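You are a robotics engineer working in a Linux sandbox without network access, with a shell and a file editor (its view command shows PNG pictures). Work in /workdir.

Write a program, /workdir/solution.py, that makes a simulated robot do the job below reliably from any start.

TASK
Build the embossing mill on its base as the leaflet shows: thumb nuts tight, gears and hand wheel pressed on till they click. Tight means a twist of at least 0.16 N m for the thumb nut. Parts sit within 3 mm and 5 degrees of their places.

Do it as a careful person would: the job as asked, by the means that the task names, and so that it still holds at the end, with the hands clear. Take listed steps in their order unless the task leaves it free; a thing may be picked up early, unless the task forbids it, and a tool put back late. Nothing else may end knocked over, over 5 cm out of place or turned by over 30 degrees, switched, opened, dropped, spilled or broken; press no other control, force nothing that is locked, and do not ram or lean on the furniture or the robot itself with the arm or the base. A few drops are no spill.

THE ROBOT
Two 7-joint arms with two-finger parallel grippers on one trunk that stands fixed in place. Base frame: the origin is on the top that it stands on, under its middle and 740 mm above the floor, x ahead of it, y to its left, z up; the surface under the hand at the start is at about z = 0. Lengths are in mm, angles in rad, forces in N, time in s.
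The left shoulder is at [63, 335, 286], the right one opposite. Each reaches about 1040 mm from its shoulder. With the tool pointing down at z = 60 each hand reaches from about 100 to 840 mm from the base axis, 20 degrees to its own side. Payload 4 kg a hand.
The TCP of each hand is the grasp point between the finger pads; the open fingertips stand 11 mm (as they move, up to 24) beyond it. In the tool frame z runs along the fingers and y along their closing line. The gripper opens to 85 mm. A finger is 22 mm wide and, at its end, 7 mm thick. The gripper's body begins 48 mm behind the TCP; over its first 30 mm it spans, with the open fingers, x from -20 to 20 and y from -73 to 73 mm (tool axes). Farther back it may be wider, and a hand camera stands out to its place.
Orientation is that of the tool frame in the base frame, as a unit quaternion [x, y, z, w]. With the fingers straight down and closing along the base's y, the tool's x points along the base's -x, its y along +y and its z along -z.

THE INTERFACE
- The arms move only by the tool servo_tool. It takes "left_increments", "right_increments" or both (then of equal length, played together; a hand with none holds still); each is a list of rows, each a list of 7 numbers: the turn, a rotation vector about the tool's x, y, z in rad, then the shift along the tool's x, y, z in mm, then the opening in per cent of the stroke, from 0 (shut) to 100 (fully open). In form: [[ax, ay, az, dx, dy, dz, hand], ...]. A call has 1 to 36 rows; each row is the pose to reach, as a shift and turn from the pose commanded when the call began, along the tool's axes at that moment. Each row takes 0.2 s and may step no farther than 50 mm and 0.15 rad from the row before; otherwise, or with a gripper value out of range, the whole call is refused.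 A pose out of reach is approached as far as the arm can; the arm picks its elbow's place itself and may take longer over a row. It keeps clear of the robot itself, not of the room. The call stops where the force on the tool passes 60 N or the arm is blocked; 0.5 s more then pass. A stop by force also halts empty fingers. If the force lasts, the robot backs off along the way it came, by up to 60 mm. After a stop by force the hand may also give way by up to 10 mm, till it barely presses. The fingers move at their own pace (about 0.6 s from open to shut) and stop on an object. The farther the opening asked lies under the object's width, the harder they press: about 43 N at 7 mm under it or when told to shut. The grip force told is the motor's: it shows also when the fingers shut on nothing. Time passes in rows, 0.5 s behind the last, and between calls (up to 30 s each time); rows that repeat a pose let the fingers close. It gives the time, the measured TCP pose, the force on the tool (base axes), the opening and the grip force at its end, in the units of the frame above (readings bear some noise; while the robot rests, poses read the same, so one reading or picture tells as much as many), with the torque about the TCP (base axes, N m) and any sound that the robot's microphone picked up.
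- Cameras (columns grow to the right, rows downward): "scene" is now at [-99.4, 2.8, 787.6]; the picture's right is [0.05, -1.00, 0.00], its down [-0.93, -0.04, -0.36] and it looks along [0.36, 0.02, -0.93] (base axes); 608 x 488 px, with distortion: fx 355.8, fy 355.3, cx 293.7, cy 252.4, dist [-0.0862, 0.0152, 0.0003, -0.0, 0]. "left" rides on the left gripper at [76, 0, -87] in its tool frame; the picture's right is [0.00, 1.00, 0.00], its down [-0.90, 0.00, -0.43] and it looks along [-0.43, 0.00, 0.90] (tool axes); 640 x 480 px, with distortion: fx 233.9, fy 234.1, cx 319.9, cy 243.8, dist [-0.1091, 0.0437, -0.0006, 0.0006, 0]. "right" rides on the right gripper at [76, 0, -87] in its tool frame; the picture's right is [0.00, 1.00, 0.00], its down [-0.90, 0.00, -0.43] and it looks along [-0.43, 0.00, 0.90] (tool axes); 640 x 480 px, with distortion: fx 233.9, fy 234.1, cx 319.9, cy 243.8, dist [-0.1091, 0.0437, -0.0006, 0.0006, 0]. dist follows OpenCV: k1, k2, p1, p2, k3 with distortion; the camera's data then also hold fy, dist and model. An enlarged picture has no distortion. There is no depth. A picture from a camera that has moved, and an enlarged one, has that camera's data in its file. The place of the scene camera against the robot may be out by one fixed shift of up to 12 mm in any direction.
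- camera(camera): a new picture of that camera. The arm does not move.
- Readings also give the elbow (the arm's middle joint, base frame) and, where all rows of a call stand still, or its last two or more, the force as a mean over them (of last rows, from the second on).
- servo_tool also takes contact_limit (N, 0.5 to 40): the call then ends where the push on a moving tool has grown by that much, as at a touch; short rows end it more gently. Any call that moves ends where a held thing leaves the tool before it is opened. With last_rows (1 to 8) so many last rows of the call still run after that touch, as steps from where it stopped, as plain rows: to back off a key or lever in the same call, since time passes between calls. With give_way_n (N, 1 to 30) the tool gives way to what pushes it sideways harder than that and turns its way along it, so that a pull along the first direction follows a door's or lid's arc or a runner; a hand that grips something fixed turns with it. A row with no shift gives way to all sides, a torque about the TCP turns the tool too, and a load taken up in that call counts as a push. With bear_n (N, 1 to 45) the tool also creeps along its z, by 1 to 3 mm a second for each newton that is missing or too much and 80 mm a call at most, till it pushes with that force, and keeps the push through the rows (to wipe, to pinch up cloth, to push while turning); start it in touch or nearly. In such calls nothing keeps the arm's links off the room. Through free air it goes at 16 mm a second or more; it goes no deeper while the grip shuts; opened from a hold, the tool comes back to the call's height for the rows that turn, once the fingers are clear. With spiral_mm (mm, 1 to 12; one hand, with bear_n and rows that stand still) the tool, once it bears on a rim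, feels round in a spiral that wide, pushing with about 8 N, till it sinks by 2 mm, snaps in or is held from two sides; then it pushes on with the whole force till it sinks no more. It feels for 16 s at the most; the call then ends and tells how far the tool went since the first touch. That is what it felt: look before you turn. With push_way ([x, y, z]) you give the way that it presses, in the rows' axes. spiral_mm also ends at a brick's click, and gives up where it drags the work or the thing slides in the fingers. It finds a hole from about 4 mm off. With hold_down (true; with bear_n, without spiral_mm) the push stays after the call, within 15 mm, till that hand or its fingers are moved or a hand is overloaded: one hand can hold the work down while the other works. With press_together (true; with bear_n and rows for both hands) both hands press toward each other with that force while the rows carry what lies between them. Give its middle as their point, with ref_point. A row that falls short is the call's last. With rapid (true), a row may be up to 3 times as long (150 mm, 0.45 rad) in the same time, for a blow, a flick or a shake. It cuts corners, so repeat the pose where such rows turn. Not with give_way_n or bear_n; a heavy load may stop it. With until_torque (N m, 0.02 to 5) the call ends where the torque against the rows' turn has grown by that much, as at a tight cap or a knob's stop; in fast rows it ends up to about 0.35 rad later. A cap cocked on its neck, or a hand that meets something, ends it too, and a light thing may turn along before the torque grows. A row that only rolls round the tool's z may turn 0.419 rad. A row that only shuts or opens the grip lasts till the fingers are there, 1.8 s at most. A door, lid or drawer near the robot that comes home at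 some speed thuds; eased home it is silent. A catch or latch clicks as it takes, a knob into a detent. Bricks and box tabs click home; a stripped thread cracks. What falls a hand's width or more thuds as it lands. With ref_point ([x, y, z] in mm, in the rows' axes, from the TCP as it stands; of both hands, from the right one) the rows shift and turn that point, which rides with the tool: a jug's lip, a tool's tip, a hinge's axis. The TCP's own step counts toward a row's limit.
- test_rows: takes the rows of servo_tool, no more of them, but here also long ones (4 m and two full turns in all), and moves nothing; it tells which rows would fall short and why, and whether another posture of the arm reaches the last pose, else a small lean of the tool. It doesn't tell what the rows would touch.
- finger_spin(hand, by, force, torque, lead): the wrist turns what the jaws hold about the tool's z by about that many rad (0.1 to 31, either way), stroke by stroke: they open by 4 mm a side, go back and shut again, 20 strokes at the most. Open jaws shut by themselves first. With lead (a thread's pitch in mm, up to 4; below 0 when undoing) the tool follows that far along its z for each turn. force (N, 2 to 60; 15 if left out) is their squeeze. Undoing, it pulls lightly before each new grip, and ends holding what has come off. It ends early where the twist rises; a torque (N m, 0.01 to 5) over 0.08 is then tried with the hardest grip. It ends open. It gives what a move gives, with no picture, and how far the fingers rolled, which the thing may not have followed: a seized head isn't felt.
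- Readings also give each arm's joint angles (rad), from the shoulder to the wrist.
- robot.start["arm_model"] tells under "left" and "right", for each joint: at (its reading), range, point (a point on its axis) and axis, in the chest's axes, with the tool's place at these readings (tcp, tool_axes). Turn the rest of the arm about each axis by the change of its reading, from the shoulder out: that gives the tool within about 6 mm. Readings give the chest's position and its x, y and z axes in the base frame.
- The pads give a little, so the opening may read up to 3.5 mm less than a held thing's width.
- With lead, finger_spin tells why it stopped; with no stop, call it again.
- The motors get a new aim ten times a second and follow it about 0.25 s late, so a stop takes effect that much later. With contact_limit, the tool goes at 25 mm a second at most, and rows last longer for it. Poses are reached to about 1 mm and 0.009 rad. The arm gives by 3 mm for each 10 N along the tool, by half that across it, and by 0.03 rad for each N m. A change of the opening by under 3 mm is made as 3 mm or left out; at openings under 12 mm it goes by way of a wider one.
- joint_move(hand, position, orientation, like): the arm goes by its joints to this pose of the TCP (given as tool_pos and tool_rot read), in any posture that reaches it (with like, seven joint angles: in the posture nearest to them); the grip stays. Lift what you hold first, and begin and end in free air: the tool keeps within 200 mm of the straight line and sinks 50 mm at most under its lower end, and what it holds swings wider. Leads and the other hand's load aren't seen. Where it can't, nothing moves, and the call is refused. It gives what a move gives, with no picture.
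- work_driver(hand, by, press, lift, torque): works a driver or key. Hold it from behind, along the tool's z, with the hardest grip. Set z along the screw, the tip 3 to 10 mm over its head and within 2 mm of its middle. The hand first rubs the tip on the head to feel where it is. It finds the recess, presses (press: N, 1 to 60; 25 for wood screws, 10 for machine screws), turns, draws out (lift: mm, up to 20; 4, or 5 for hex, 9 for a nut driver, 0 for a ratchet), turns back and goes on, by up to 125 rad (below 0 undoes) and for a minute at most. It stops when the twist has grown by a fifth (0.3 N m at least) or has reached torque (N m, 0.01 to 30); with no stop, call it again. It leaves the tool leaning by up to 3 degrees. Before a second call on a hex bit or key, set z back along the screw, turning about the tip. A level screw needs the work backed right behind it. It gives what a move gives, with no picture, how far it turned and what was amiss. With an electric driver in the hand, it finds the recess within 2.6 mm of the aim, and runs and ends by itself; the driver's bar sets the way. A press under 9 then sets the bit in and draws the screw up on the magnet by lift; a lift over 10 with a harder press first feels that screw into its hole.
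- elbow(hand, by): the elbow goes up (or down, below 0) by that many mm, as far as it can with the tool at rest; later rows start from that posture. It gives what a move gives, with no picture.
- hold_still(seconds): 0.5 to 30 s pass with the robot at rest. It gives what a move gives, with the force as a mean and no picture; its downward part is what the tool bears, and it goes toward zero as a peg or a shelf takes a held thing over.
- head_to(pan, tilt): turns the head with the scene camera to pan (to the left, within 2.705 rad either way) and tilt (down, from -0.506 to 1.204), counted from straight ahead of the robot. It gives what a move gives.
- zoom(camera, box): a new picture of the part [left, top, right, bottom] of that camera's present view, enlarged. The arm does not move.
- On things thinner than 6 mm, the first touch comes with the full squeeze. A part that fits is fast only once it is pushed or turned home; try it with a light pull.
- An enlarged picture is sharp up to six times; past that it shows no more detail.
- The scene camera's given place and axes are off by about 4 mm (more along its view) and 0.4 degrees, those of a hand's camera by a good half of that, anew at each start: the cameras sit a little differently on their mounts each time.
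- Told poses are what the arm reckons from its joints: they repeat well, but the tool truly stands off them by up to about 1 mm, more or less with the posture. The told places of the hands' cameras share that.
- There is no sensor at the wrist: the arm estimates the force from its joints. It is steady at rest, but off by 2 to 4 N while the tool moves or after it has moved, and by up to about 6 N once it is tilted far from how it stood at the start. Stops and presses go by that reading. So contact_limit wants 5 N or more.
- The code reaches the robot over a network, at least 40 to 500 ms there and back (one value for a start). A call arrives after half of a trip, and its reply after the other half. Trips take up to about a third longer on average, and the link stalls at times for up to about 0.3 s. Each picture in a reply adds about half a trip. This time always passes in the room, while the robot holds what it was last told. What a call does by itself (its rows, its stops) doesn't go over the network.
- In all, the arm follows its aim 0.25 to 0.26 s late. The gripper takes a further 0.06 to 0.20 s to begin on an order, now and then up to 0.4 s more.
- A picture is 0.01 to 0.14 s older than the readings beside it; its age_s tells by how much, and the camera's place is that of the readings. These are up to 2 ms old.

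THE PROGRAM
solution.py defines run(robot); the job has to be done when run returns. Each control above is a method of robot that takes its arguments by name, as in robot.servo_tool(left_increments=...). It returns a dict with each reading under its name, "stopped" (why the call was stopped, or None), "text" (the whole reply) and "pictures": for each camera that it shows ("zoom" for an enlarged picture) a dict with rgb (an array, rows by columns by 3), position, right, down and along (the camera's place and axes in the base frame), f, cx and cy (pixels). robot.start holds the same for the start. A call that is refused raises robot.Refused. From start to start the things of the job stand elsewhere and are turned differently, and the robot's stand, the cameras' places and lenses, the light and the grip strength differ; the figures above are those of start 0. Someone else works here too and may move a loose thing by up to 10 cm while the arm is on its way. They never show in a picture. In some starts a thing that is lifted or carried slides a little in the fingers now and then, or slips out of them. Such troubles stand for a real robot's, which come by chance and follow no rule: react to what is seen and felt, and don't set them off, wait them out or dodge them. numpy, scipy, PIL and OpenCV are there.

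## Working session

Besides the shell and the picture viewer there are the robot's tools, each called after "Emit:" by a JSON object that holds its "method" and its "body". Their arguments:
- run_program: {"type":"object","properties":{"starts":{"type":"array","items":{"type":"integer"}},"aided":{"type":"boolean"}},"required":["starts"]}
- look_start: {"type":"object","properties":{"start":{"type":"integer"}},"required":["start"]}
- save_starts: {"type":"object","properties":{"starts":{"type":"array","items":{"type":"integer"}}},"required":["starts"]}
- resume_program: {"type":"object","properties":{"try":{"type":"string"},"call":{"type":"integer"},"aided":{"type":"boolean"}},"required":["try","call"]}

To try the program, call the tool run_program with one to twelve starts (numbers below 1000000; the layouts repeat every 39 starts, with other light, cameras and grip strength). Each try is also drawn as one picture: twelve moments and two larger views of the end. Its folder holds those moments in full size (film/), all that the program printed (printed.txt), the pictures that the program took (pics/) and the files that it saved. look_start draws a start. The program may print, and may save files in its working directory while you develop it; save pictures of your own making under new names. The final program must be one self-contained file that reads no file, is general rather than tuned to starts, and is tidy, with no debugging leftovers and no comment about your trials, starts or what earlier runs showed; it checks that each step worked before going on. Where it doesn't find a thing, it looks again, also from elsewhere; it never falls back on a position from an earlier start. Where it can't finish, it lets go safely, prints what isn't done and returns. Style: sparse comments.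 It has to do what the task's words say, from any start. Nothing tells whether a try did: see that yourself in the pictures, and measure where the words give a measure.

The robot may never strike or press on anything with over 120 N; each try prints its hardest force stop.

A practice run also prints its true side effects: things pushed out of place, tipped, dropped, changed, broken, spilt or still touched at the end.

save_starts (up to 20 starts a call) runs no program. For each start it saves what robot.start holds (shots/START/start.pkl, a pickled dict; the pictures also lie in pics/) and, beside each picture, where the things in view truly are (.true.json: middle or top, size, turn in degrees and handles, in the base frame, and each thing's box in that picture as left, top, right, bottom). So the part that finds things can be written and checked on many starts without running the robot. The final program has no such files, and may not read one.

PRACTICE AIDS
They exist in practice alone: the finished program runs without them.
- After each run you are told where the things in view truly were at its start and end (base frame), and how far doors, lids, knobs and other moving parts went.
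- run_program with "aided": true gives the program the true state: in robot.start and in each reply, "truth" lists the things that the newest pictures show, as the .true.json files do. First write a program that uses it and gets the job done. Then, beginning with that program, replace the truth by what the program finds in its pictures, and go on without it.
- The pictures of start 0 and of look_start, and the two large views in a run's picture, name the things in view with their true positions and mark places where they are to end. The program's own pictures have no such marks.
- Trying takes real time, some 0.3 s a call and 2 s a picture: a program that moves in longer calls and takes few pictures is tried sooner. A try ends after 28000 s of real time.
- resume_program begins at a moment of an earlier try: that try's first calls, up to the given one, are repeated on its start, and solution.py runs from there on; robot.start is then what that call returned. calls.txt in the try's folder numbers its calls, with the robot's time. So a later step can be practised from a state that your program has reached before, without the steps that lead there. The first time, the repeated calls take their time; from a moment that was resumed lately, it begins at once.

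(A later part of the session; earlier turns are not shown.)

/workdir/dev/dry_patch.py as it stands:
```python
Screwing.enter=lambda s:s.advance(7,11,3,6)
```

```bash
cd /workdir && cat /tmp/st.py; echo ------; cat /tmp/t.py; echo ------; cat dev/stv.py; echo -----; cat dev/harness.py dev/hook.py dev/main_steps.py dev/build.sh dev/load.py
```

```text
def relief(views):
    """Points in space for the edges in the first view: at the height where the other views, from close by, agree with it."""
    first = views[0]
    rows, columns = np.nonzero(cv2.Canny(np.uint8(first.image), 14, 36))
    pixels = np.c_[columns, rows][::2].astype(float)
    pixels = pixels[first.shows(first.ground(pixels, POST_TOP + 30))]
    patches = pixels[:, None] + np.array(list(itertools.product((-2, 0, 2), repeat=2)))

    def pattern(view, where):
        colours = view.sample(where)
        return colours - colours.mean(1, keepdims=True)

    top = first.eye[2]
    heights = top - 1 / np.linspace(1 / (top + 8), 1 / max(top - POST_TOP - 40, 120), 130)
    wanted, rays = pattern(first, patches), first.ground(patches, top - 1) - first.eye
    costs = np.array([sum(np.abs(pattern(v, v.project(first.eye + rays * (top - z))) - wanted).mean((1, 2)) for v in views[1:]) for z in heights])
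    best = costs.argmin(0)
    rival = np.where(np.abs(np.arange(len(heights))[:, None] - best) > 5, costs, np.inf).min(0)
    sure = costs.min(0) < 0.7 * rival
    return (first.eye + rays[:, 4] * (top - heights[best])[:, None])[sure], pixels[sure]


def wrap(shape, points, middle):
    """Poses, begun from every side, that bring the shape's surface onto as many of the points as can be; and how many."""
    R = Rotation.random(300, random_state=0).as_matrix()
    place = np.tile(middle, (len(R), 1))
    for spread in (20, 14, 10, 8, 6, 5, 4, 3, 3, 2.5, 2, 2):
        local = (points - place[:, None]) @ R
        miss = shape.distance(local + shape.mid)
        normal = np.stack([shape.distance(local + shape.mid + 0.1 * way) - miss for way in np.eye(3)], -1) / 0.1
        J = np.concatenate([normal, np.cross(local, normal) / shape.radius], -1)
        weighed = (J / (1 + (miss[..., None] / spread) ** 2) ** 2).transpose(0, 2, 1)
        step = np.linalg.solve(weighed @ J + 0.3 * np.eye(6), weighed @ miss[..., None])[..., 0]
        place = place + (R @ step[:, :3, None])[..., 0]
        R = R @ Rotation.from_rotvec(step[:, 3:] / shape.radius).as_matrix()
    near = np.exp(-(shape.distance((points - place[:, None]) @ R + shape.mid) / 2.5) ** 2).sum(1)
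    return [(near[i], frame(R[i], place[i]) @ shift(-shape.mid)) for i in np.argsort(-near)]


def strays(world, views, kind, P, px, dbg):
    view, shape = views[0], kind.shape
    colours = Colours(view, world.over_bench)
    coloured = cv2.dilate(colours.fits[kind.colour], np.ones((5, 5)))[tuple(px.astype(int).T[::-1])] > 0.5
    known = [t.body for t in world.things if t.seat is not None or t.kind is not kind] + world.fixed + world.mast + view.blockers
    points = P[coloured & (P[:, 2] > 5) & world.over_bench(P) & (distances(P, known, 4) > 3.5)]
    tree = cKDTree(points)
    points = points[tree.query_ball_point(points, 4, return_length=True) > 3]
    dbg['points'] = points
    found, left = [], points
    for _ in range(3):
        if len(left) < 12:
            break
        crowd = cKDTree(left).query_ball_point(left, 0.7 * shape.radius, return_length=True)
        seed = left[crowd.argmax()]
        near = points[norm(points - seed, axis=1) < 1.6 * shape.radius]
        left = left[norm(left - seed, axis=1) > shape.radius]
        middle = near[norm(near - seed, axis=1) < shape.radius].mean(0)
        tried = []
        for support, pose in wrap(shape, near[::len(near) // 120 + 1], middle - 5 * Z):
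            thing = Thing(kind, pose, view.eye)
            if len(tried) < 8 and thing.points[:, 2].min() > -7 and all(np.abs(distances(thing.points[::7], [t], 9)).mean() > 1.5 for t in tried) and thing.overlap(known) < 9:
                tried.append(thing.body)
                thing.pose = fit_pose(views, shape, pose, [3, 3, 3, 0.1, 0.1, 0.1], [4, 3, 2.5, 2, 1.5, 1, 0.7])
                (colour, share), edges = colours.score(kind, thing.pose), np.mean([edge_score(v, *thing.body)[0] for v in views])
                sup = (np.abs(distances(points, [thing.body], 3)) < 2.5).sum()
                found.append((edges, colour, share, sup, thing.overlap(known), thing.points[:, 2].min(), thing))
    return found
------
__name__='x'
exec(open('/workdir/dev/stv.py').read())
from scipy.spatial import cKDTree
ims=[]
fs=sorted(glob.glob('runs/029_start*/s?.ck'))[int(sys.argv[1]):int(sys.argv[2])]
for f in fs:
    job,kind,place,views,truth=sview(f); w=job.world
    P,px=pickle.load(open('/tmp/rel/'+f[14:].replace('/','_'),'rb')); dbg={}
    t=time.time(); found=strays(w,views[:1]+views[4:],kind,P,px,dbg)
    found.sort(key=lambda f:-f[0]-0.5*f[1])
    print(f[14:],kind.name,len(dbg['points']),f'{time.time()-t:.0f}s',[t['centre'] for t in truth if norm(np.array(t['centre'][:2])-place[:2])<200])
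    for x in found[:2]: print('     ',np.array(x[:6],float),x[6].middle)
    im=draw(views[0],[x[6].body for x in found[:1]])
    for u in views[0].project(dbg['points']).astype(int): cv2.circle(im,tuple(u.tolist()),1,(0,255,0),-1)
    cv2.putText(im,f[14:]+' '+kind.name,(4,20),0,0.7,(0,0,255),2); ims.append(im)
while len(ims)%4: ims.append(0*ims[0])
im=np.vstack([np.hstack(ims[i:i+4]) for i in range(0,len(ims),4)]); cv2.imwrite(f'/workdir/view/{sys.argv[3]}.jpg',cv2.resize(im,None,fx=.7,fy=.7,interpolation=cv2.INTER_AREA))
------
exec(open('/workdir/dev/load.py').read())
exec(open('/tmp/st.py').read())
def sview(f):
    d=os.path.dirname(f); job=restore(d+'/prepared.ck'); W,name,place,side,ns,truth,wn=_U(open(f,'rb')).load()
    w=_U(open(f'{d}/w{wn}.ck','rb')).load()[0]; job.world=w
    for x in job.arms: x.world=w
    return job,[k for k,_ in STEPS if k.name==name][0],place,[zview(job,d,n,side) for n in ns],truth
if __name__=='__main__':
  ims=[]
  for f in ['3/s1','3/s2','8/s1','28/s0','29/s1','31/s0']:
    job,kind,place,views,truth=sview(f'runs/029_start{f}.ck'); w=job.world
    t=time.time(); P,px=relief([views[i] for i in (0,1,4,5,6)][:1]+views[4:]); print(f,kind.name,len(P),time.time()-t, views[0].eye, views[0].f)
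    d=distances(P,w.obstacles(),10); new=(d>3.5)&(P[:,2]>4)
    a=views[0].image[:,:,::-1].astype(np.uint8); b=a//3
    col=cv2.applyColorMap(np.uint8(np.clip(P[:,2]/150,0,1)*255)[None],cv2.COLORMAP_JET)[0]
    for u,c,n in zip(px.astype(int),col,new): cv2.circle(b,tuple(u.tolist()),2 if n else 0,c.tolist() if n else (150,150,150),-1)
    ims.append(np.hstack([a,b]))
  im=np.vstack([np.hstack(ims[i:i+2]) for i in (0,2,4)]); cv2.imwrite('/workdir/view/a.jpg',cv2.resize(im,None,fx=.75,fy=.75,interpolation=cv2.INTER_AREA))
-----


# ======== dev harness
import pickle, time, os, traceback, sys
np.set_printoptions(precision=2, suppress=True, linewidth=200)
_LOG = sys.stdout if '_OFFLINE' in globals() else open('log.txt', 'w'); _N = [0]; _T0 = time.time(); _S = [0.0]; _ROBOT = [None]; _CMD = {}
def log(*a):
    print(f'[{_N[0]} {_S[0]:.0f}s r{time.time()-_T0:.0f}]', *a, file=_LOG, flush=True)
_print = print
def print(*a, **k):
    if 'file' in k: _print(*a, **k)
    elif '_OFFLINE' in globals(): _print(*a, **k)
    else: log('PRINT', *a)
def pv(T): return np.r_[T[:3, 3], np.degrees(rotvec(T))]
_call = Link.__call__
def _logged(self, control, **arguments):
    try: r = _call(self, control, **arguments)
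    except Trouble as e: log('REFUSED', e); raise
    _N[0] += 1; _S[0] = r.get('time_s', _S[0])
    hard = [l for l in r.get('text', '').split('\n') if 'hardest' in l]
    if hard and hard != _CMD.get('hard'): _CMD['hard'] = hard; log('PRINT', 'LEAN', hard[0][-8:])
    if _N[0] > _CMD.get('cap', 1e9) or time.time() > _CMD.get('tcap', 1e18): raise RuntimeError('CAP')
    if control == 'zoom':
        p = dict(r['pictures']['zoom']); p['rgb'] = cv2.imencode('.jpg', p['rgb'], [1, 97])[1]; p['readings'] = {k: v for k, v in self.readings.items() if k not in ('pictures', 'text', 'arm_model')}
        pickle.dump(p, open(f'z{_N[0]}.pkl', 'wb')); log('zoom', arguments['camera'], arguments['box'])
    else:
        h = arguments.get('hand') or ('left' if 'left_increments' in arguments else 'right')
        n = len(arguments.get(h + '_increments', ()))
        R = self.readings
        M = frame(Rotation.from_quat(R[h + '_tool_rot']).as_matrix(), R[h + '_tool_pos'])
        if n and not r['stopped'] and h in _CMD and 'bear_n' not in arguments: row = arguments[h + '_increments'][-1]; _CMD[h] = _CMD[h] @ shift(row[3:6]) @ turn(row[:3])
        else: _CMD[h] = M
        err = np.r_[(M - _CMD[h])[:3, 3], np.degrees(rotvec(M @ inv(_CMD[h])))].round(1)
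        log(control, h, n, {k: v for k, v in arguments.items() if 'increments' not in k and k not in ('hand', 'position', 'orientation')}, R[h + '_tool_pos'], 'gap', R[h + '_finger_gap'], 'F', R[h + '_wrist_force'], 'err', err, 'STOP ' + r['stopped'] if r['stopped'] else '', ('HEARD ' + str(r['heard'])) if r.get('heard') else '')
        if control not in ('servo_tool',) or r['stopped'] or set(arguments) - {h + '_increments', 'contact_limit'} or 'click' in r['text'] or 'thud' in r['text']: log('   text:', ' | '.join(l for l in r['text'].split('\n') if not l.startswith(('left_', 'right_', 'chest', 'head', 'time_s'))))
    return r
Link.__call__ = _logged
class _P(pickle.Pickler):
    def persistent_id(self, o):
        if o is _ROBOT[0]: return '@robot'
        if isinstance(o, np.ndarray):
            for i, (_, seats) in enumerate(STEPS):
                for j, x in enumerate(seats):
                    if x is o: return f'STEPS[{i}][1][{j}]'
        if isinstance(o, (type, Kind, Shape)):
            for k, v in globals().items():
                if v is o: return k
class _U(pickle.Unpickler):
    def persistent_load(self, k): return _ROBOT[0] if k == '@robot' else eval(k)
def save(job, name):
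    job.link.readings.pop('pictures', None)
    _P(open(name + '.ck', 'wb')).dump((job, _N[0])); log('CKPT', name, 'call', _N[0])
def restore(path):
    job, _N[0] = _U(open(path, 'rb')).load(); job.link.clicks = 0
    for a in job.arms: a.setbacks = []
    job.world.upset = set(); job.doubts = []
    for t in job.world.things:
        if t.seat is not None: t.seat = [x for _, S in STEPS for x in S if np.allclose(x[:3, 3], t.seat[:3, 3])][0]
    job.link.readings.update(_ROBOT[0].start); return job
_update = World.update
def _upd(self, views, near, reach, *a, **k):
    if '_OFFLINE' not in globals(): _P(open(f'w{_N[0]}.ck', 'wb')).dump((self, near, reach, a))
    seen = _update(self, views, near, reach, *a, **k)
    log('update', len(self.loose), 'STRAY' * bool(a and a[0]), [(t.kind.name, *t.middle.round(1).tolist(), round(float(np.degrees(np.arctan2(t.pose[1, 0], t.pose[0, 0])))), f'r{t.kind.rest_of(t.pose)}t{np.degrees(np.arccos(np.clip(t.pose[2, 2], -1, 1))):.0f}', round(float(t.score), 2)) for t in seen])
    return seen
World.update = _upd

def _wrap(cls, name, fmt):
    f = getattr(cls, name)
    def g(self, *a, **k):
        t = time.time(); r = f(self, *a, **k); log(name, fmt(self, r, *a, **k), f'({time.time()-t:.1f}s)'); return r
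    setattr(cls, name, g)
_wrap(Job, 'choose', lambda s, r, *a: r[0] and (r[0].thing.kind.name, r[0].arm.side, round(float(r[0].cost), 2), 'grasp', pv(r[0].grasp.pose), 'tilt', round(float(np.degrees(np.arccos(np.clip(-(r[0].thing.pose @ r[0].grasp.pose)[2, 2], -1, 1))))), 'open', r[0].opening, 'rel', round(float(r[0].release), 1), 'RELOCATE' if r[1] is None else r[1][:3, 3]))
_sl = Arm.sight_load
def _sl2(arm):
    h = arm.held; r = _sl(arm); c = arm.load.kind.shape.mid
    log('sight_load', r if r is None else np.round(r, 2), 'moved', carry(arm.held, c) - carry(h, c), np.degrees(rotvec(arm.held @ inv(h))), 'at', carry(arm.held, c)); return r
Arm.sight_load = _sl2
_sh = Job.shove
def _sh2(job, t): log('PRINT', 'SHOVE', t.middle); return _sh(job, t)
Job.shove = _sh2
_se = Job.search
def _se2(job, *a): log('PRINT', 'SEARCH'); return _se(job, *a)
Job.search = _se2
_ts = Screwing.take_square
def _ts2(f): log('PRINT', 'SQUARE', pv(inv(f.arm.held))); return _ts(f)
Screwing.take_square = _ts2
_wrap(Fitting, 'sight_seat', lambda s, r, *a: (pv(inv(s.world.mill @ s.seat) @ s.place), 'part', pv(inv(s.place) @ s.arm.tool @ s.arm.held @ inv(s.plan.twin))))
_wrap(Fitting, 'advance', lambda s, r, *a: (r, a, 'part', pv(inv(s.place) @ s.arm.tool @ s.arm.held @ inv(s.plan.twin))))
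_wrap(Fitting, 'offset', lambda s, r: (s.kind.name, round(float(r[0]), 2), pv(r[1])))
_pr = Arm.press
def _pr2(arm, *a, **k):
    r = _pr(arm, *a, **k); log('pressed', round(float(r), 2), 'moment', arm.read('moment')); return r
Arm.press = _pr2
if os.path.exists('/workdir/dev/hook.py') and '_OFFLINE' not in globals(): exec(open('/workdir/dev/hook.py').read())
# practice only: lets go of the part at a random point of some carries, to exercise the recovery
_play = Arm.play; _RNG = np.random.default_rng(int(time.time() * 1000) % 2**31 + os.getpid())
def _play2(arm, poses, opening=None, settle=0, **o):
    cfg = _CMD.get('cfg', {}); poses = list(poses)
    if arm.load is not None and settle == 2 and not o and len(poses) > 3 and _CMD['drops'] < 1 and _CMD['step'] in cfg.get('dropsteps', range(21)) and _RNG.random() < cfg.get('drop', 0):
        _CMD['drops'] += 1
        k = 1 + int(_RNG.random() ** cfg.get('early', 1.5) * min(len(poses) - 2, 30)); steps = [inv(arm.tool) @ T for T in poses[:k + 2]]
        rows = [np.r_[rotvec(T), T[:3, 3], min(arm.gap + 14, 85) / 0.85 if i >= k else max(arm.opening, 0) / 0.85] for i, T in enumerate(steps)]
        arm.link('servo_tool', **{f'{arm.side}_increments': rows + rows[-1:] * 2})
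        log('PRINT', f'DROP {k}/{len(poses)}', carry(inv(arm.world.mill) @ arm.tool @ arm.held, arm.load.kind.shape.mid).round())
        return _play(arm, [], contact_limit=40)
    return _play(arm, poses, opening, settle, **o)
Arm.play = _play2
def run(robot):
    _ROBOT[0] = robot
    cfg = eval(open('/workdir/dev/cfg.txt').read())
    try:
        if cfg.get('from'): job = restore('/workdir/runs/' + cfg['from'] + '.ck')
        else:
            job = Job(robot); job.prepare(); save(job, 'prepared')
            log('mill', pv(job.world.mill), 'bench', job.world.bench.ravel(), 'corr', [pv(c.correction) for c in (job.arms[0].camera, job.arms[1].camera, job.head)])
        n = 0
        for kind, seats in STEPS:
            for k in range(len(seats)):
                n += 1
                if n > cfg.get('upto', 20): return
                if n in cfg.get('skip', ()) or len(job.open_seats(seats)) < len(seats) - k: continue
                log('=====', n, kind.name); _CMD.update(cap=_N[0] + cfg.get('cap', 220), tcap=min(time.time() + cfg.get('tcap', 1500), _T0 + cfg.get('total', 7200)), step=n, cfg=cfg, drops=0)
                log('RESULT', job.fit(kind, job.open_seats(seats))); save(job, f'p{n}')
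        job.clear_hands(); log('DONE'); _print('DONE', _T0, time.time())
    except Exception:
        log(traceback.format_exc()); _print('EXC', traceback.format_exc()[-150:], _T0, time.time())
#!/bin/bash
cd /workdir
if [ -z "$1" ]; then cat src/*.py > solution.py; else cat src/*.py dev/harness.py dev/main_$1.py > solution.py; fi
python3 -m py_compile solution.py && wc -l solution.py
import sys,pickle,glob,time,json
for f in sorted(glob.glob('/workdir/src/*.py')): exec(compile(open(f).read(),f,'exec'))
sys.path.insert(0,'/workdir/dev'); from mont import mont
np.set_printoptions(precision=2,suppress=True,linewidth=160)
def L(n,d='runs/007_start5'): return pickle.load(open(f'/workdir/{d}/{n}.pkl','rb'))
def draw(v,items,k=1.0,others=()):
    im=cv2.resize(v.image[:,:,::-1].astype(np.uint8),None,fx=k,fy=k,interpolation=cv2.INTER_CUBIC)
    for shape,T in items:
        e=shape.outline(carry(inv(T),v.eye)); W=carry(T,e[:,:3]); W=W[v.shows(W,others)]
        for u in v.project(W): cv2.circle(im,tuple((((u+.5)*k-.5)*8).astype(int)),6,(0,0,255) ,-1,cv2.LINE_AA,3)
    return im
def fakezoom(p,box=None):
    H,W=p['rgb'].shape[:2]; box=np.array(box if box is not None else (0,0,W,H),float)
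    K=np.array([[p['f'],0,p['cx']],[0,p['fy'],p['cy']],[0,0,1]]); k=W/(box[2]-box[0])
    K2=np.array([[p['f']*k,0,(p['cx']-box[0])*k],[0,p['f']*k,(p['cy']-box[1])*k],[0,0,1]])
    m=cv2.initUndistortRectifyMap(K,np.array(p['dist']),None,K2,(W,int((box[3]-box[1])*k)),cv2.CV_32FC1)
    q={n:p[n] for n in('position','right','down','along')}; q.update(f=K2[0,0],cx=K2[0,2],cy=K2[1,2],rgb=cv2.remap(p['rgb'],*m,cv2.INTER_CUBIC))
    return q
PAL=dict(wood=(60,110,160),plate=(200,255,255),bench=(200,150,100),white=(255,255,255),grey=(150,150,150),steel=(120,120,120),black=(0,0,0),green=(0,200,0),red=(0,0,255),brass=(0,120,160),yellow=(0,255,255),blue=(255,0,0),pink=(255,0,255))
def classes(c):
    n=list(c.fits)[:-1]; i=np.argmax([c.fits[k] for k in n],0); return np.array([PAL[k] for k in n],np.uint8)[i]

_OFFLINE=1
exec(open('/workdir/dev/harness.py').read())
class _R:
    start={}
    class Refused(Exception): pass
_ROBOT[0]=_R()
def rundir(s): return s if '/' in str(s) else sorted(glob.glob(f'/workdir/runs/*_start{s}'))[-1]
def zpic(d,n):
    p=pickle.load(open(f'{rundir(d)}/z{n}.pkl','rb')); p['rgb']=cv2.imdecode(p['rgb'],1); return p
def zview(job,d,n,cam,mill=True):
    p=zpic(d,n); job.link.readings.update(p['readings']); w=job.world
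    c=job.head if cam=='scene' else [a for a in job.arms if a.side==cam][0].camera
    return View(p,c.correction,w.mast+[b for a in job.arms for b in a.bodies()]+(w.furniture+w.built)*mill)
def wview(d,n,cam,ck='prepared'):
    """job with the world as it was before the update that followed call n, and that view"""
    d='runs/'+d; job=restore(f'{d}/{ck}.ck'); w,near,reach,a=_U(open(f'{d}/w{n}.ck','rb')).load(); job.world=w
    for t in w.things:
        if t.seat is not None: t.seat = [x for _, S in STEPS for x in S if np.allclose(x[:3, 3], t.seat[:3, 3])][0]
    for x in job.arms: x.world=w
    return job,zview(job,d,n,cam),near,reach
```

View /workdir/view/a.jpg

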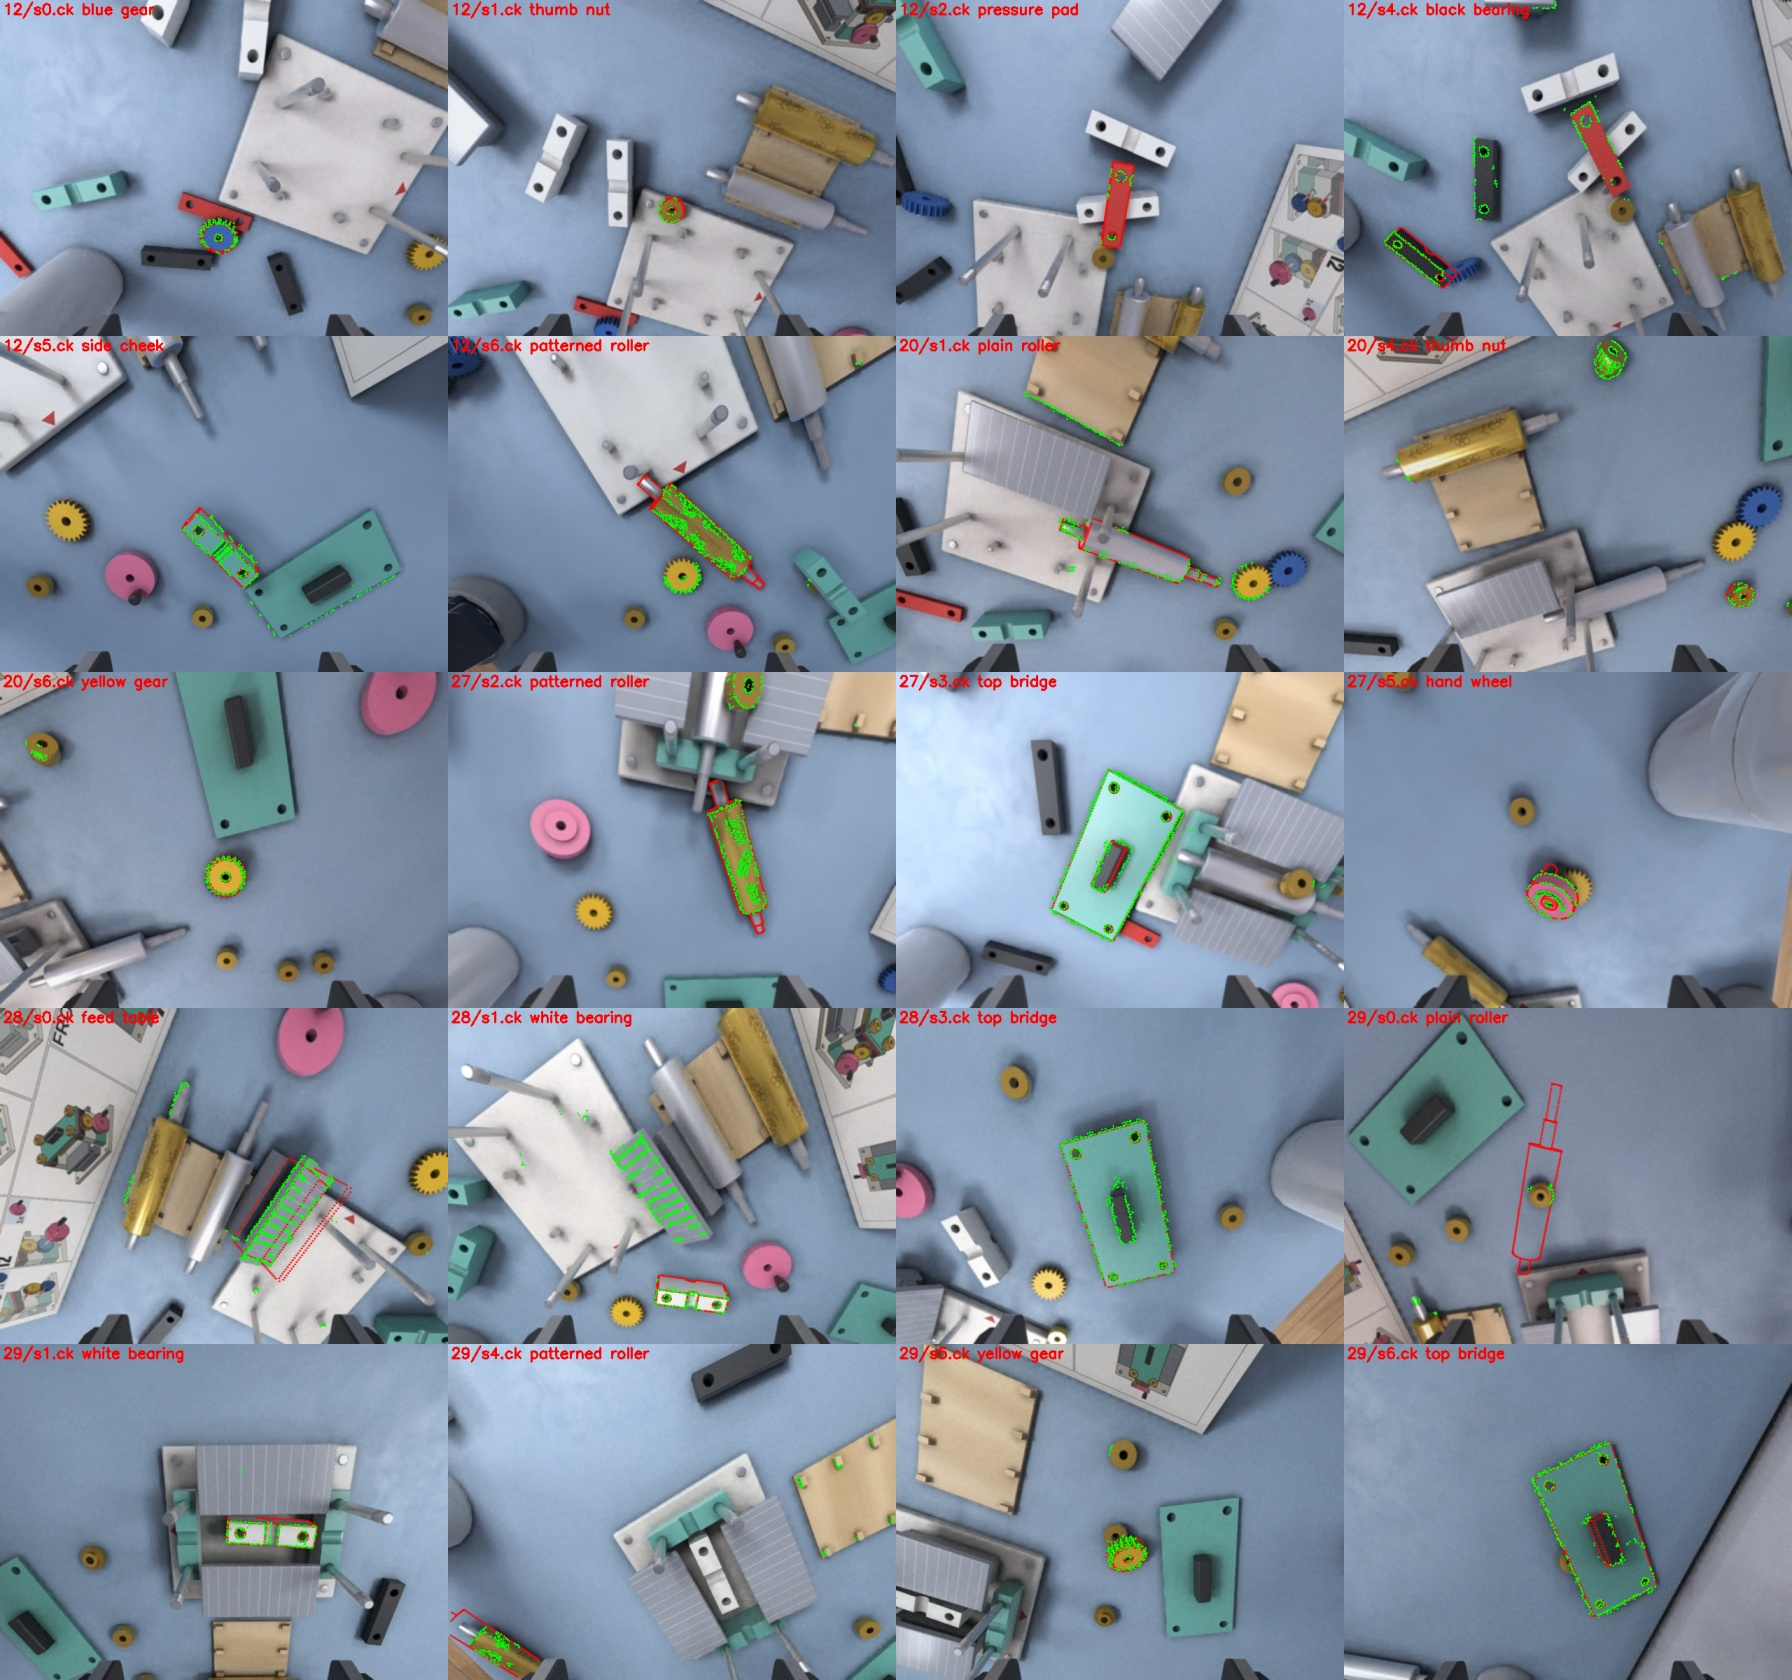

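View /workdir/view/b.jpg

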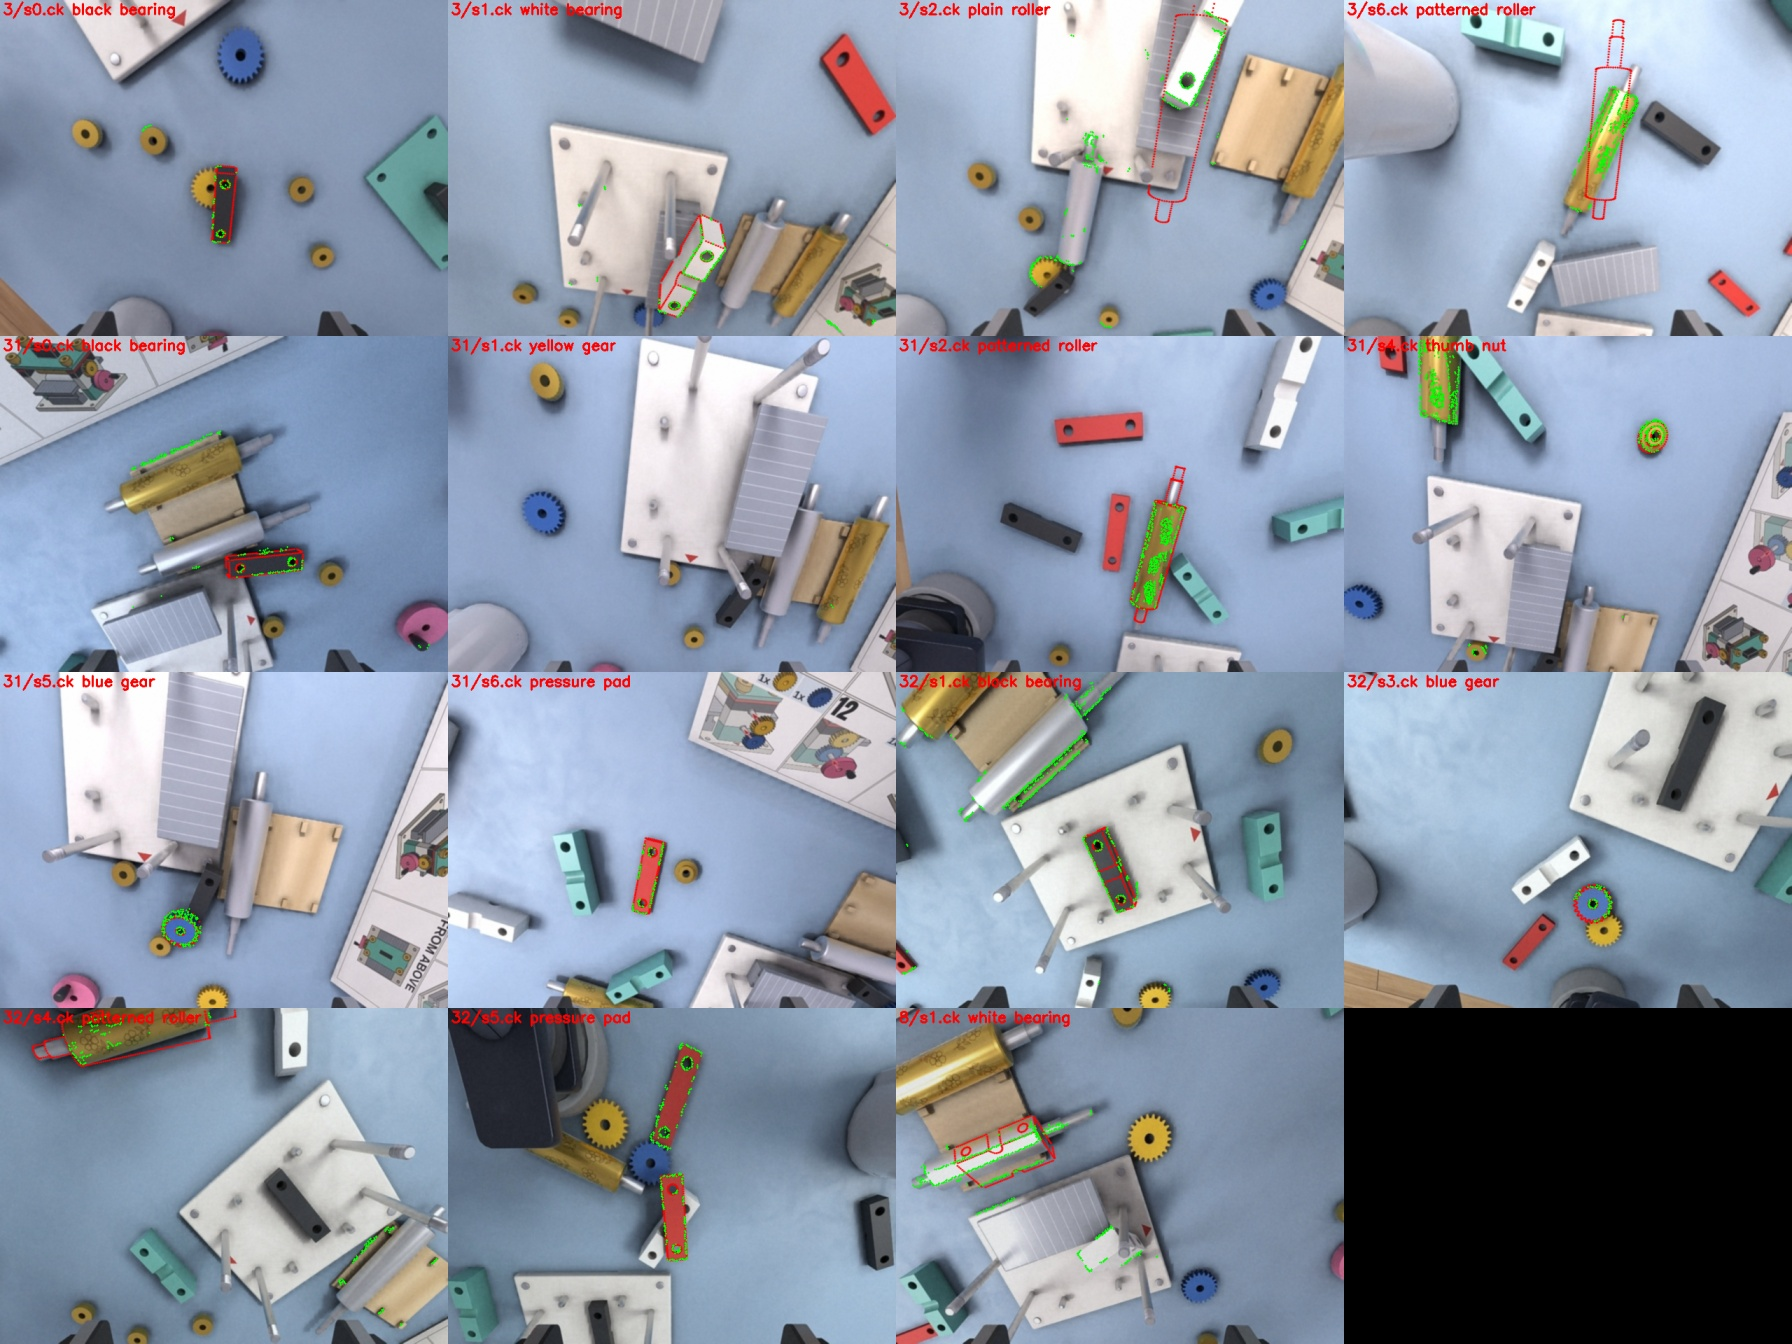

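```bash
cd /workdir && cat dev/l dev/s; grep -n "===== 18" -A60 runs/027_start4/log.txt | cut -c1-230 | sed -n 22,50p; cat dev/dry.py
```

```text
#!/bin/bash
# dev/l RUN FROM TO [width] [grep -v pattern]
grep -v '] zoom' /workdir/runs/$1/log.txt | sed -e 's/np.float64//g; s/np.float32//g; s/array//g; s/  */ /g; s/servo_tool/sv/; s/contact_limit/cl/; s/err \[[^]]*\]//; s/the force on the tool changed.*/CONTACT/; s/; the commanded pose is now the measured one//' | sed -e 's/^\[\([0-9]*\) [0-9]*s r[0-9]*\]/\1/' | awk -v a=${2:-0} -v b=${3:-9999} '($1+0>=a && $1+0<=b) || ($1+0==0 && b==9999)' | grep -v "text:" | grep -v "${5:-zzzz}" | cut -c1-${4:-190}
#!/usr/bin/env python3
# per-step summary: dev/s RUN [width]
import sys,glob,re
W=int(sys.argv[2]) if len(sys.argv)>2 else 400
for d in sorted(glob.glob('/workdir/runs/'+sys.argv[1]+('' if '_' in sys.argv[1] else '*'))):
    print('##',d.split('/')[-1]); cur=[]; name=''
    def flush():
        if cur: print(' ',(name+': '+' '.join(cur))[:W])
    for l in open(d+'/log.txt'):
        m=re.match(r'\[(\d+) (\d+)s r(\d+)\] (.*)',l)
        if not m:
            if re.match(r'\S*(Error|Hopeless|Trouble)',l): cur.append('!!'+l.strip()[-70:])
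            continue
        n,t=m[1],m[4]
        if t.startswith('====='): flush(); cur=[]; name=f'{t[6:14]}@{n}'
        elif t.startswith('PRINT'): cur.append(f'[{n} '+re.sub(r'the |; trying.*|feed table |side cheek |thumb nut |\w+ bearing |pressure pad ','',t[6:])[:40]+']')
        elif 'RELOCATE' in t and (not cur or cur[-1]!='RELOC'): cur.append('RELOC')
        elif t.startswith('sight_load'):
            v=[float(x) for x in re.findall(r'-?\d+\.\d*',t)]
            if v[0]<0.55 or max(abs(v[1]),abs(v[3]),abs(v[5]))>4: cur.append(f'SL{n}({v[0]} {v[1]:.0f},{v[3]:.0f},{v[5]:.0f}d)')
        elif t.startswith('offset'):
            v=[float(x) for x in re.findall(r'-?\d+\.\d*',t)]
            if v[0]<0.5 or max(abs(v[1]),abs(v[2]),abs(v[3]+.8),abs(v[4])/1.5,abs(v[5])/1.5)>1.8: cur.append(f'OFF{n}{v[:6]}')
        elif 'spiral_mm' in t: cur.append('sp')
        elif t.startswith('RESULT False'): cur.append('FALSE')
        elif 'thud' in t and 'HEARD' in t: cur.append(f'thud{n}')
    flush()
592-[327 1380s r2257] servo_tool right 1 {'contact_limit': 40} [300.0, -98.6, 89.8] gap 45.1 F [0.6, 1.4, -0.5] err [ 0.1  0.4 -1.   0.2 -0.3  0.2]  
593-[328 1381s r2258] servo_tool right 2 {} [300.1, -128.9, 90.5] gap 45.1 F [1.0, 2.1, -0.5] err [ 0.3  0.1 -0.4  0.2 -0.3  0.2]  
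594-[329 1382s r2259] servo_tool right 1 {} [297.2, -119.8, 93.8] gap 45.1 F [0.9, 0.9, -1.3] err [-0.4 -0.1 -0.7  0.2 -0.2  0.3]  
595-[330 1383s r2260] servo_tool right 1 {'contact_limit': 40} [297.2, -119.9, 93.8] gap 15.9 F [1.0, 0.9, -1.3] err [-0.4 -0.2 -0.7  0.2 -0.2  0.3]  
596-[331 1384s r2261] servo_tool right 2 {'contact_limit': 7} [298.8, -110.6, 94.2] gap 15.9 F [0.7, 0.7, -1.3] err [ 0.6  0.9 -0.5  0.3 -0.2  0.4]  
597-[332 1385s r2268] servo_tool right 3 {'bear_n': 24, 'push_way': array([-0., -0.,  1.])} [299.2, -106.5, 93.9] gap 16.3 F [-1.9, -22.2, 3.1] err [ 0.  0.  0. -0.  0. -0.]  
598-[332 1385s r2268]    text: right joints allow a turn about the tool's z of: [0.873, -6.283]
599-[332 1385s r2268] pressed 4.1 moment [ 0.48 -0.21  0.43]
600-[333 1386s r2280] servo_tool right 3 {'bear_n': 35, 'push_way': array([-0., -0.,  1.])} [299.5, -105.6, 94.6] gap 16.6 F [-3.6, -33.1, 5.1] err [ 0.  0.  0. -0.  0. -0.]  HEARD snap
601-[333 1386s r2280]    text: right joints allow a turn about the tool's z of: [0.873, -6.283] | heard: snap
602-[333 1386s r2280] pressed 0.9 moment [ 0.56 -0.19  0.56]
603-[334 1387s r2290] servo_tool right 2 {} [298.1, -106.1, 94.4] gap 15.9 F [0.4, 1.2, -1.0] err [-1.4 13.6 -0.2 -0.   0.  -0. ]  
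604-[335 1389s r2291] servo_tool right 2 {'contact_limit': 20} [299.8, -120.3, 94.6] gap 15.9 F [1.0, 2.4, -0.7] err [-1.2 12.9 -0.2 -0.   0.  -0. ]  
605-[336 1389s r2292] zoom right [251 216 377 310]
606-[336 1389s r2292] offset ('yellow gear', 0.92, array([ 0.19, -0.24, -3.07,  0.21,  0.08,  0.42])) (0.9s)
607-[336 1389s r2292] RESULT True
608-[336 1389s r2292] CKPT p18 call 336
609-[336 1389s r2292] ===== 19 blue gear
610-[336 1389s r2309] choose ('blue gear', 'right', 4.67, 'grasp', array([   0.  ,   -3.46,   25.65, -122.06,  122.06,   10.65]), 'tilt', 10, 'open', 56.4, 'rel', 0.0, array([  0., -83.,  54.])) (16.8s)
611-[337 1402s r2317] servo_tool right 29 {} [282.1, -139.0, 111.4] gap 55.9 F [0.1, -1.9, -0.5] err [-1.1 14.   0.4 -0.1 -0.1 -0.2]  
612-[338 1402s r2318] zoom right [137  30 501 303]
613-[338 1402s r2320] update 3 [('blue gear', 281.1, -137.5, 6.4, 6, 1.78)]
614-[338 1402s r2334] choose ('blue gear', 'right', 3.23, 'grasp', array([   0.89,   -3.34,   25.65, -137.66,  105.63,   12.01]), 'tilt', 10, 'open', 56.4, 'rel', 0.0, array([  0., -83.,  54.])) (13.8s)
615-[339 1408s r2338] servo_tool right 2 {} [282.1, -141.2, 41.4] gap 55.9 F [-0.8, -0.9, -0.1] err [-1.4 13.4 -0.1 -0.1  0.3 -0.3]  
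616-[340 1410s r2339] servo_tool right 1 {'contact_limit': 9} [282.5, -140.8, 25.7] gap 55.9 F [-1.0, -0.7, 0.2] err [-1.5 13.3 -0.4  0.1  0.2 -0.2]  
617-[341 1411s r2340] servo_tool right 1 {'contact_limit': 40} [282.4, -140.9, 25.8] gap 39.2 F [-1.1, -0.6, 0.6] err [-1.6 13.2 -0.3  0.1  0.2 -0.2]  
618-[342 1411s r2341] zoom right [257 235 378 326]
619-[342 1411s r2341] sight_load 0.96 moved [ 0.22  0.29 -1.07] [-0.12  0.05  0.06] at [ 0.19  0.4  18.88]
620-[343 1418s r2350] servo_tool right 33 {} [297.7, -145.6, 57.1] gap 39.2 F [1.3, 1.5, 0.1] err [-1.2 13.5 -0.5 -0.1  0.2 -0.2]  
# kinematic dry run of the whole job on a layout
exec(open('/workdir/dev/feas.py').read().split("if __name__")[0])
import io, random
VERB='-v' in sys.argv
if not VERB: _LOG=io.StringIO()
_pp=print
def print(*a,**k):
    if 'trying' in str(a[0]) and 'file' not in k: NOTES.append(str(a[0]).split(';')[0][4:])
    else: _pp(*a,**k)
NOTES=[]
class Fake:
    class Refused(Exception): pass
    def __init__(s,job): s.job=job; s.rows=0; s.notes=[]; s.width=None
    def out(s,arm,q,gap=None,stopped=None):
        T=arm.chain.fk(q)[0][0]; r={f'{arm.side}_joint angles':q.tolist(),f'{arm.side}_tool_pos':T[:3,3].round(2).tolist(),f'{arm.side}_tool_rot':Rotation.from_matrix(T[:3,:3]).as_quat().tolist(),'stopped':stopped,'text':'','time_s':s.rows*0.2}
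        if gap is not None: r[f'{arm.side}_finger_gap']=round(gap,1)
        return r
    def servo_tool(s,left_increments=None,right_increments=None,**o):
        arm=s.job.arms[left_increments is None]; rows=np.array(left_increments or right_increments); q=arm.q[None]; T0=arm.tool; stopped=None; track=[]
        for r in rows:
            G=T0@frame(Rotation.from_rotvec(r[:3]).as_matrix(),r[3:6]); A=arm.chain.fk(q)[0][0]
            for t in (0.5,1):
                q,miss=arm.chain.reach(q,between(A,G,t))
            if (q>arm.chain.hi).any() or (q<arm.chain.lo).any() or miss[0]>3: stopped='limit'; q=np.clip(q,arm.chain.lo,arm.chain.hi); s.notes.append('LIMIT'); break
            track.append(q[0]); s.rows+=1
        s.rows+=3
        if track:
            c=arm.chain.clearance(np.array(track),arm.obstacles()).min()
            if c<3: s.notes.append(f'link{c:.0f}')
        gap=rows[-1,6]*0.85
        if s.width and gap<s.width-3 and (arm.load is not None or len(rows)==1): gap=s.width
        return s.out(arm,q[0],gap,stopped)
    def joint_move(s,hand,position,orientation,like):
        arm=s.job.arms[hand=='right']; s.notes.append('JM'); return s.out(arm,np.array(like))
    def finger_spin(s,hand,**k):
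        arm=s.job.arms[hand=='right']; return s.out(arm,arm.q,38,'twist')
    def elbow(s,hand,by):
        arm=s.job.arms[hand=='right']; q=arm.q[None]; T=arm.tool; s.rows+=8; s.notes.append('e')
        for _ in range(60):
            _,P,A=arm.chain.fk(q); J=np.c_[np.cross(A[0],T[:3,3]-P[0])/300,A[0]].T; n=np.linalg.svd(J)[2][-1]*0.04
            c=[arm.chain.reach(q+k*n,T)[0] for k in (1,-1)]; z=[arm.chain.fk(x)[1][0,3,2] for x in c]; k=int(np.argmax(z))
            if z[k]<P[0,3,2]+0.05 or not arm.chain.within(c[k])[0]: break
            q=c[k]
        return s.out(arm,q[0])
Arm.look=lambda *a,**k:None
LOST=[]
_fg=World.forget
def _fg2(w,t):
    if t in w.things: LOST.append(t)
    _fg(w,t)
World.forget=_fg2
def _insp(self,arm,place,radius=120,stray=None):
    w=self.world; old=[t for t in w.loose+LOST if norm((t.middle-place)[:2])<radius]; self.fresh=[copy.copy(t) for t in old]
    LOST[:]=[t for t in LOST if t not in old]; w.things=[t for t in w.things if t not in old]+self.fresh
    for t in self.fresh: t.score=1.5; t.pose=shift(0,0,(t.kind.rests[t.kind.rest_of(t.pose)]@np.r_[t.kind.shape.mid,1])[2]-t.middle[2])@t.pose
    return self.fresh
def _srch(self,kind,count=1):
    for a in self.arms: a.park()
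    self.world.things+=LOST; LOST.clear(); NOTES.append('search')
Job.search=_srch
def FINDPUSH(s):
    p=next(s.pushes(),None)
    if p is None: NOTES.append("NOPUSH")
    elif angle(p[2],s.arm.tool)>0.05: NOTES.append("otherpush"); s.arm.travel(p[1],[p[2]],p[0])
Fitting.home=lambda s:True; Clicking.home=lambda s:(FINDPUSH(s),True)[1]
Job.inspect=_insp; Arm.sight_load=lambda s:0.8; Fitting.sight_seat=lambda s:None; Fitting.offset=lambda s:(0.8,np.eye(4))
exec(open('/workdir/dev/dry_patch.py').read())
_ch=Job.choose
def _ch2(self,*a):
    r=_ch(self,*a); self.link.robot.width=r[0] and r[0].grasp.width; self.lastplan=r; return r
Job.choose=_ch2
def dry(s,prep=None):
    LOST.clear(); job=fake(s); w=job.world; f=job.link.robot=Fake(job); out=[]; T0=time.time()
    for t in w.things: t.score=1.3
    for a in job.arms: a.parked=False
    try:
        for arm in reversed(job.arms): job.use(arm); n=len(list(job.circle(arm,0))); out.append(f'c{n}')
        job.arms[0].park()
    except Trouble as e: out.append(f'**prep {e}**')
    out+=f.notes; f.notes=[]
    if prep: prep(job)
    for kind,seats in STEPS:
        for _ in seats:
            t0=time.time(); r0=f.rows; n=[0]; sd=job.set_down
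            def sd2(p): n[0]+=1; Job.set_down(job,p)
            job.set_down=sd2
            try:
                job.fit(kind,job.open_seats(seats)); p=job.lastplan[0]; tilt=np.degrees(np.arccos(np.clip(-(p.seat@p.twin@p.grasp.pose)[2,2],-1,1)))
                out.append(f'{kind.name.split()[0][:4]}:{p.arm.side[0]}'+(f't{tilt:.0f}' if tilt>1 else '')+(f'r{p.release:.0f}' if p.release else '')+'+'*n[0])
            except (Trouble,Hopeless) as e:
                w.things+=LOST; LOST.clear(); th=[t for t in w.loose if t.kind is kind][0]; out.append(f'**{kind.name}{"(made)"*hasattr(th,"made")} {th.middle[:2].round()} {e}**')
                if VERB: traceback.print_exc()
                th.seat=job.open_seats(seats)[0]; th.pose=w.mill@th.seat
                for a in job.arms: a.load=None
            f.notes+=NOTES; NOTES.clear()
            if f.notes: out[-1]+='['+','.join(f.notes)+']'; f.notes=[]
            if time.time()-t0>8: out[-1]+=f'({time.time()-t0:.0f}s)'
    print(s,f'{time.time()-T0:.0f}s {f.rows*0.2:.0f}sim',' '.join(out),flush=True)
if __name__=='__main__':
    for s in [int(a) for a in sys.argv[1:] if a[0]!='-']: dry(s)
```

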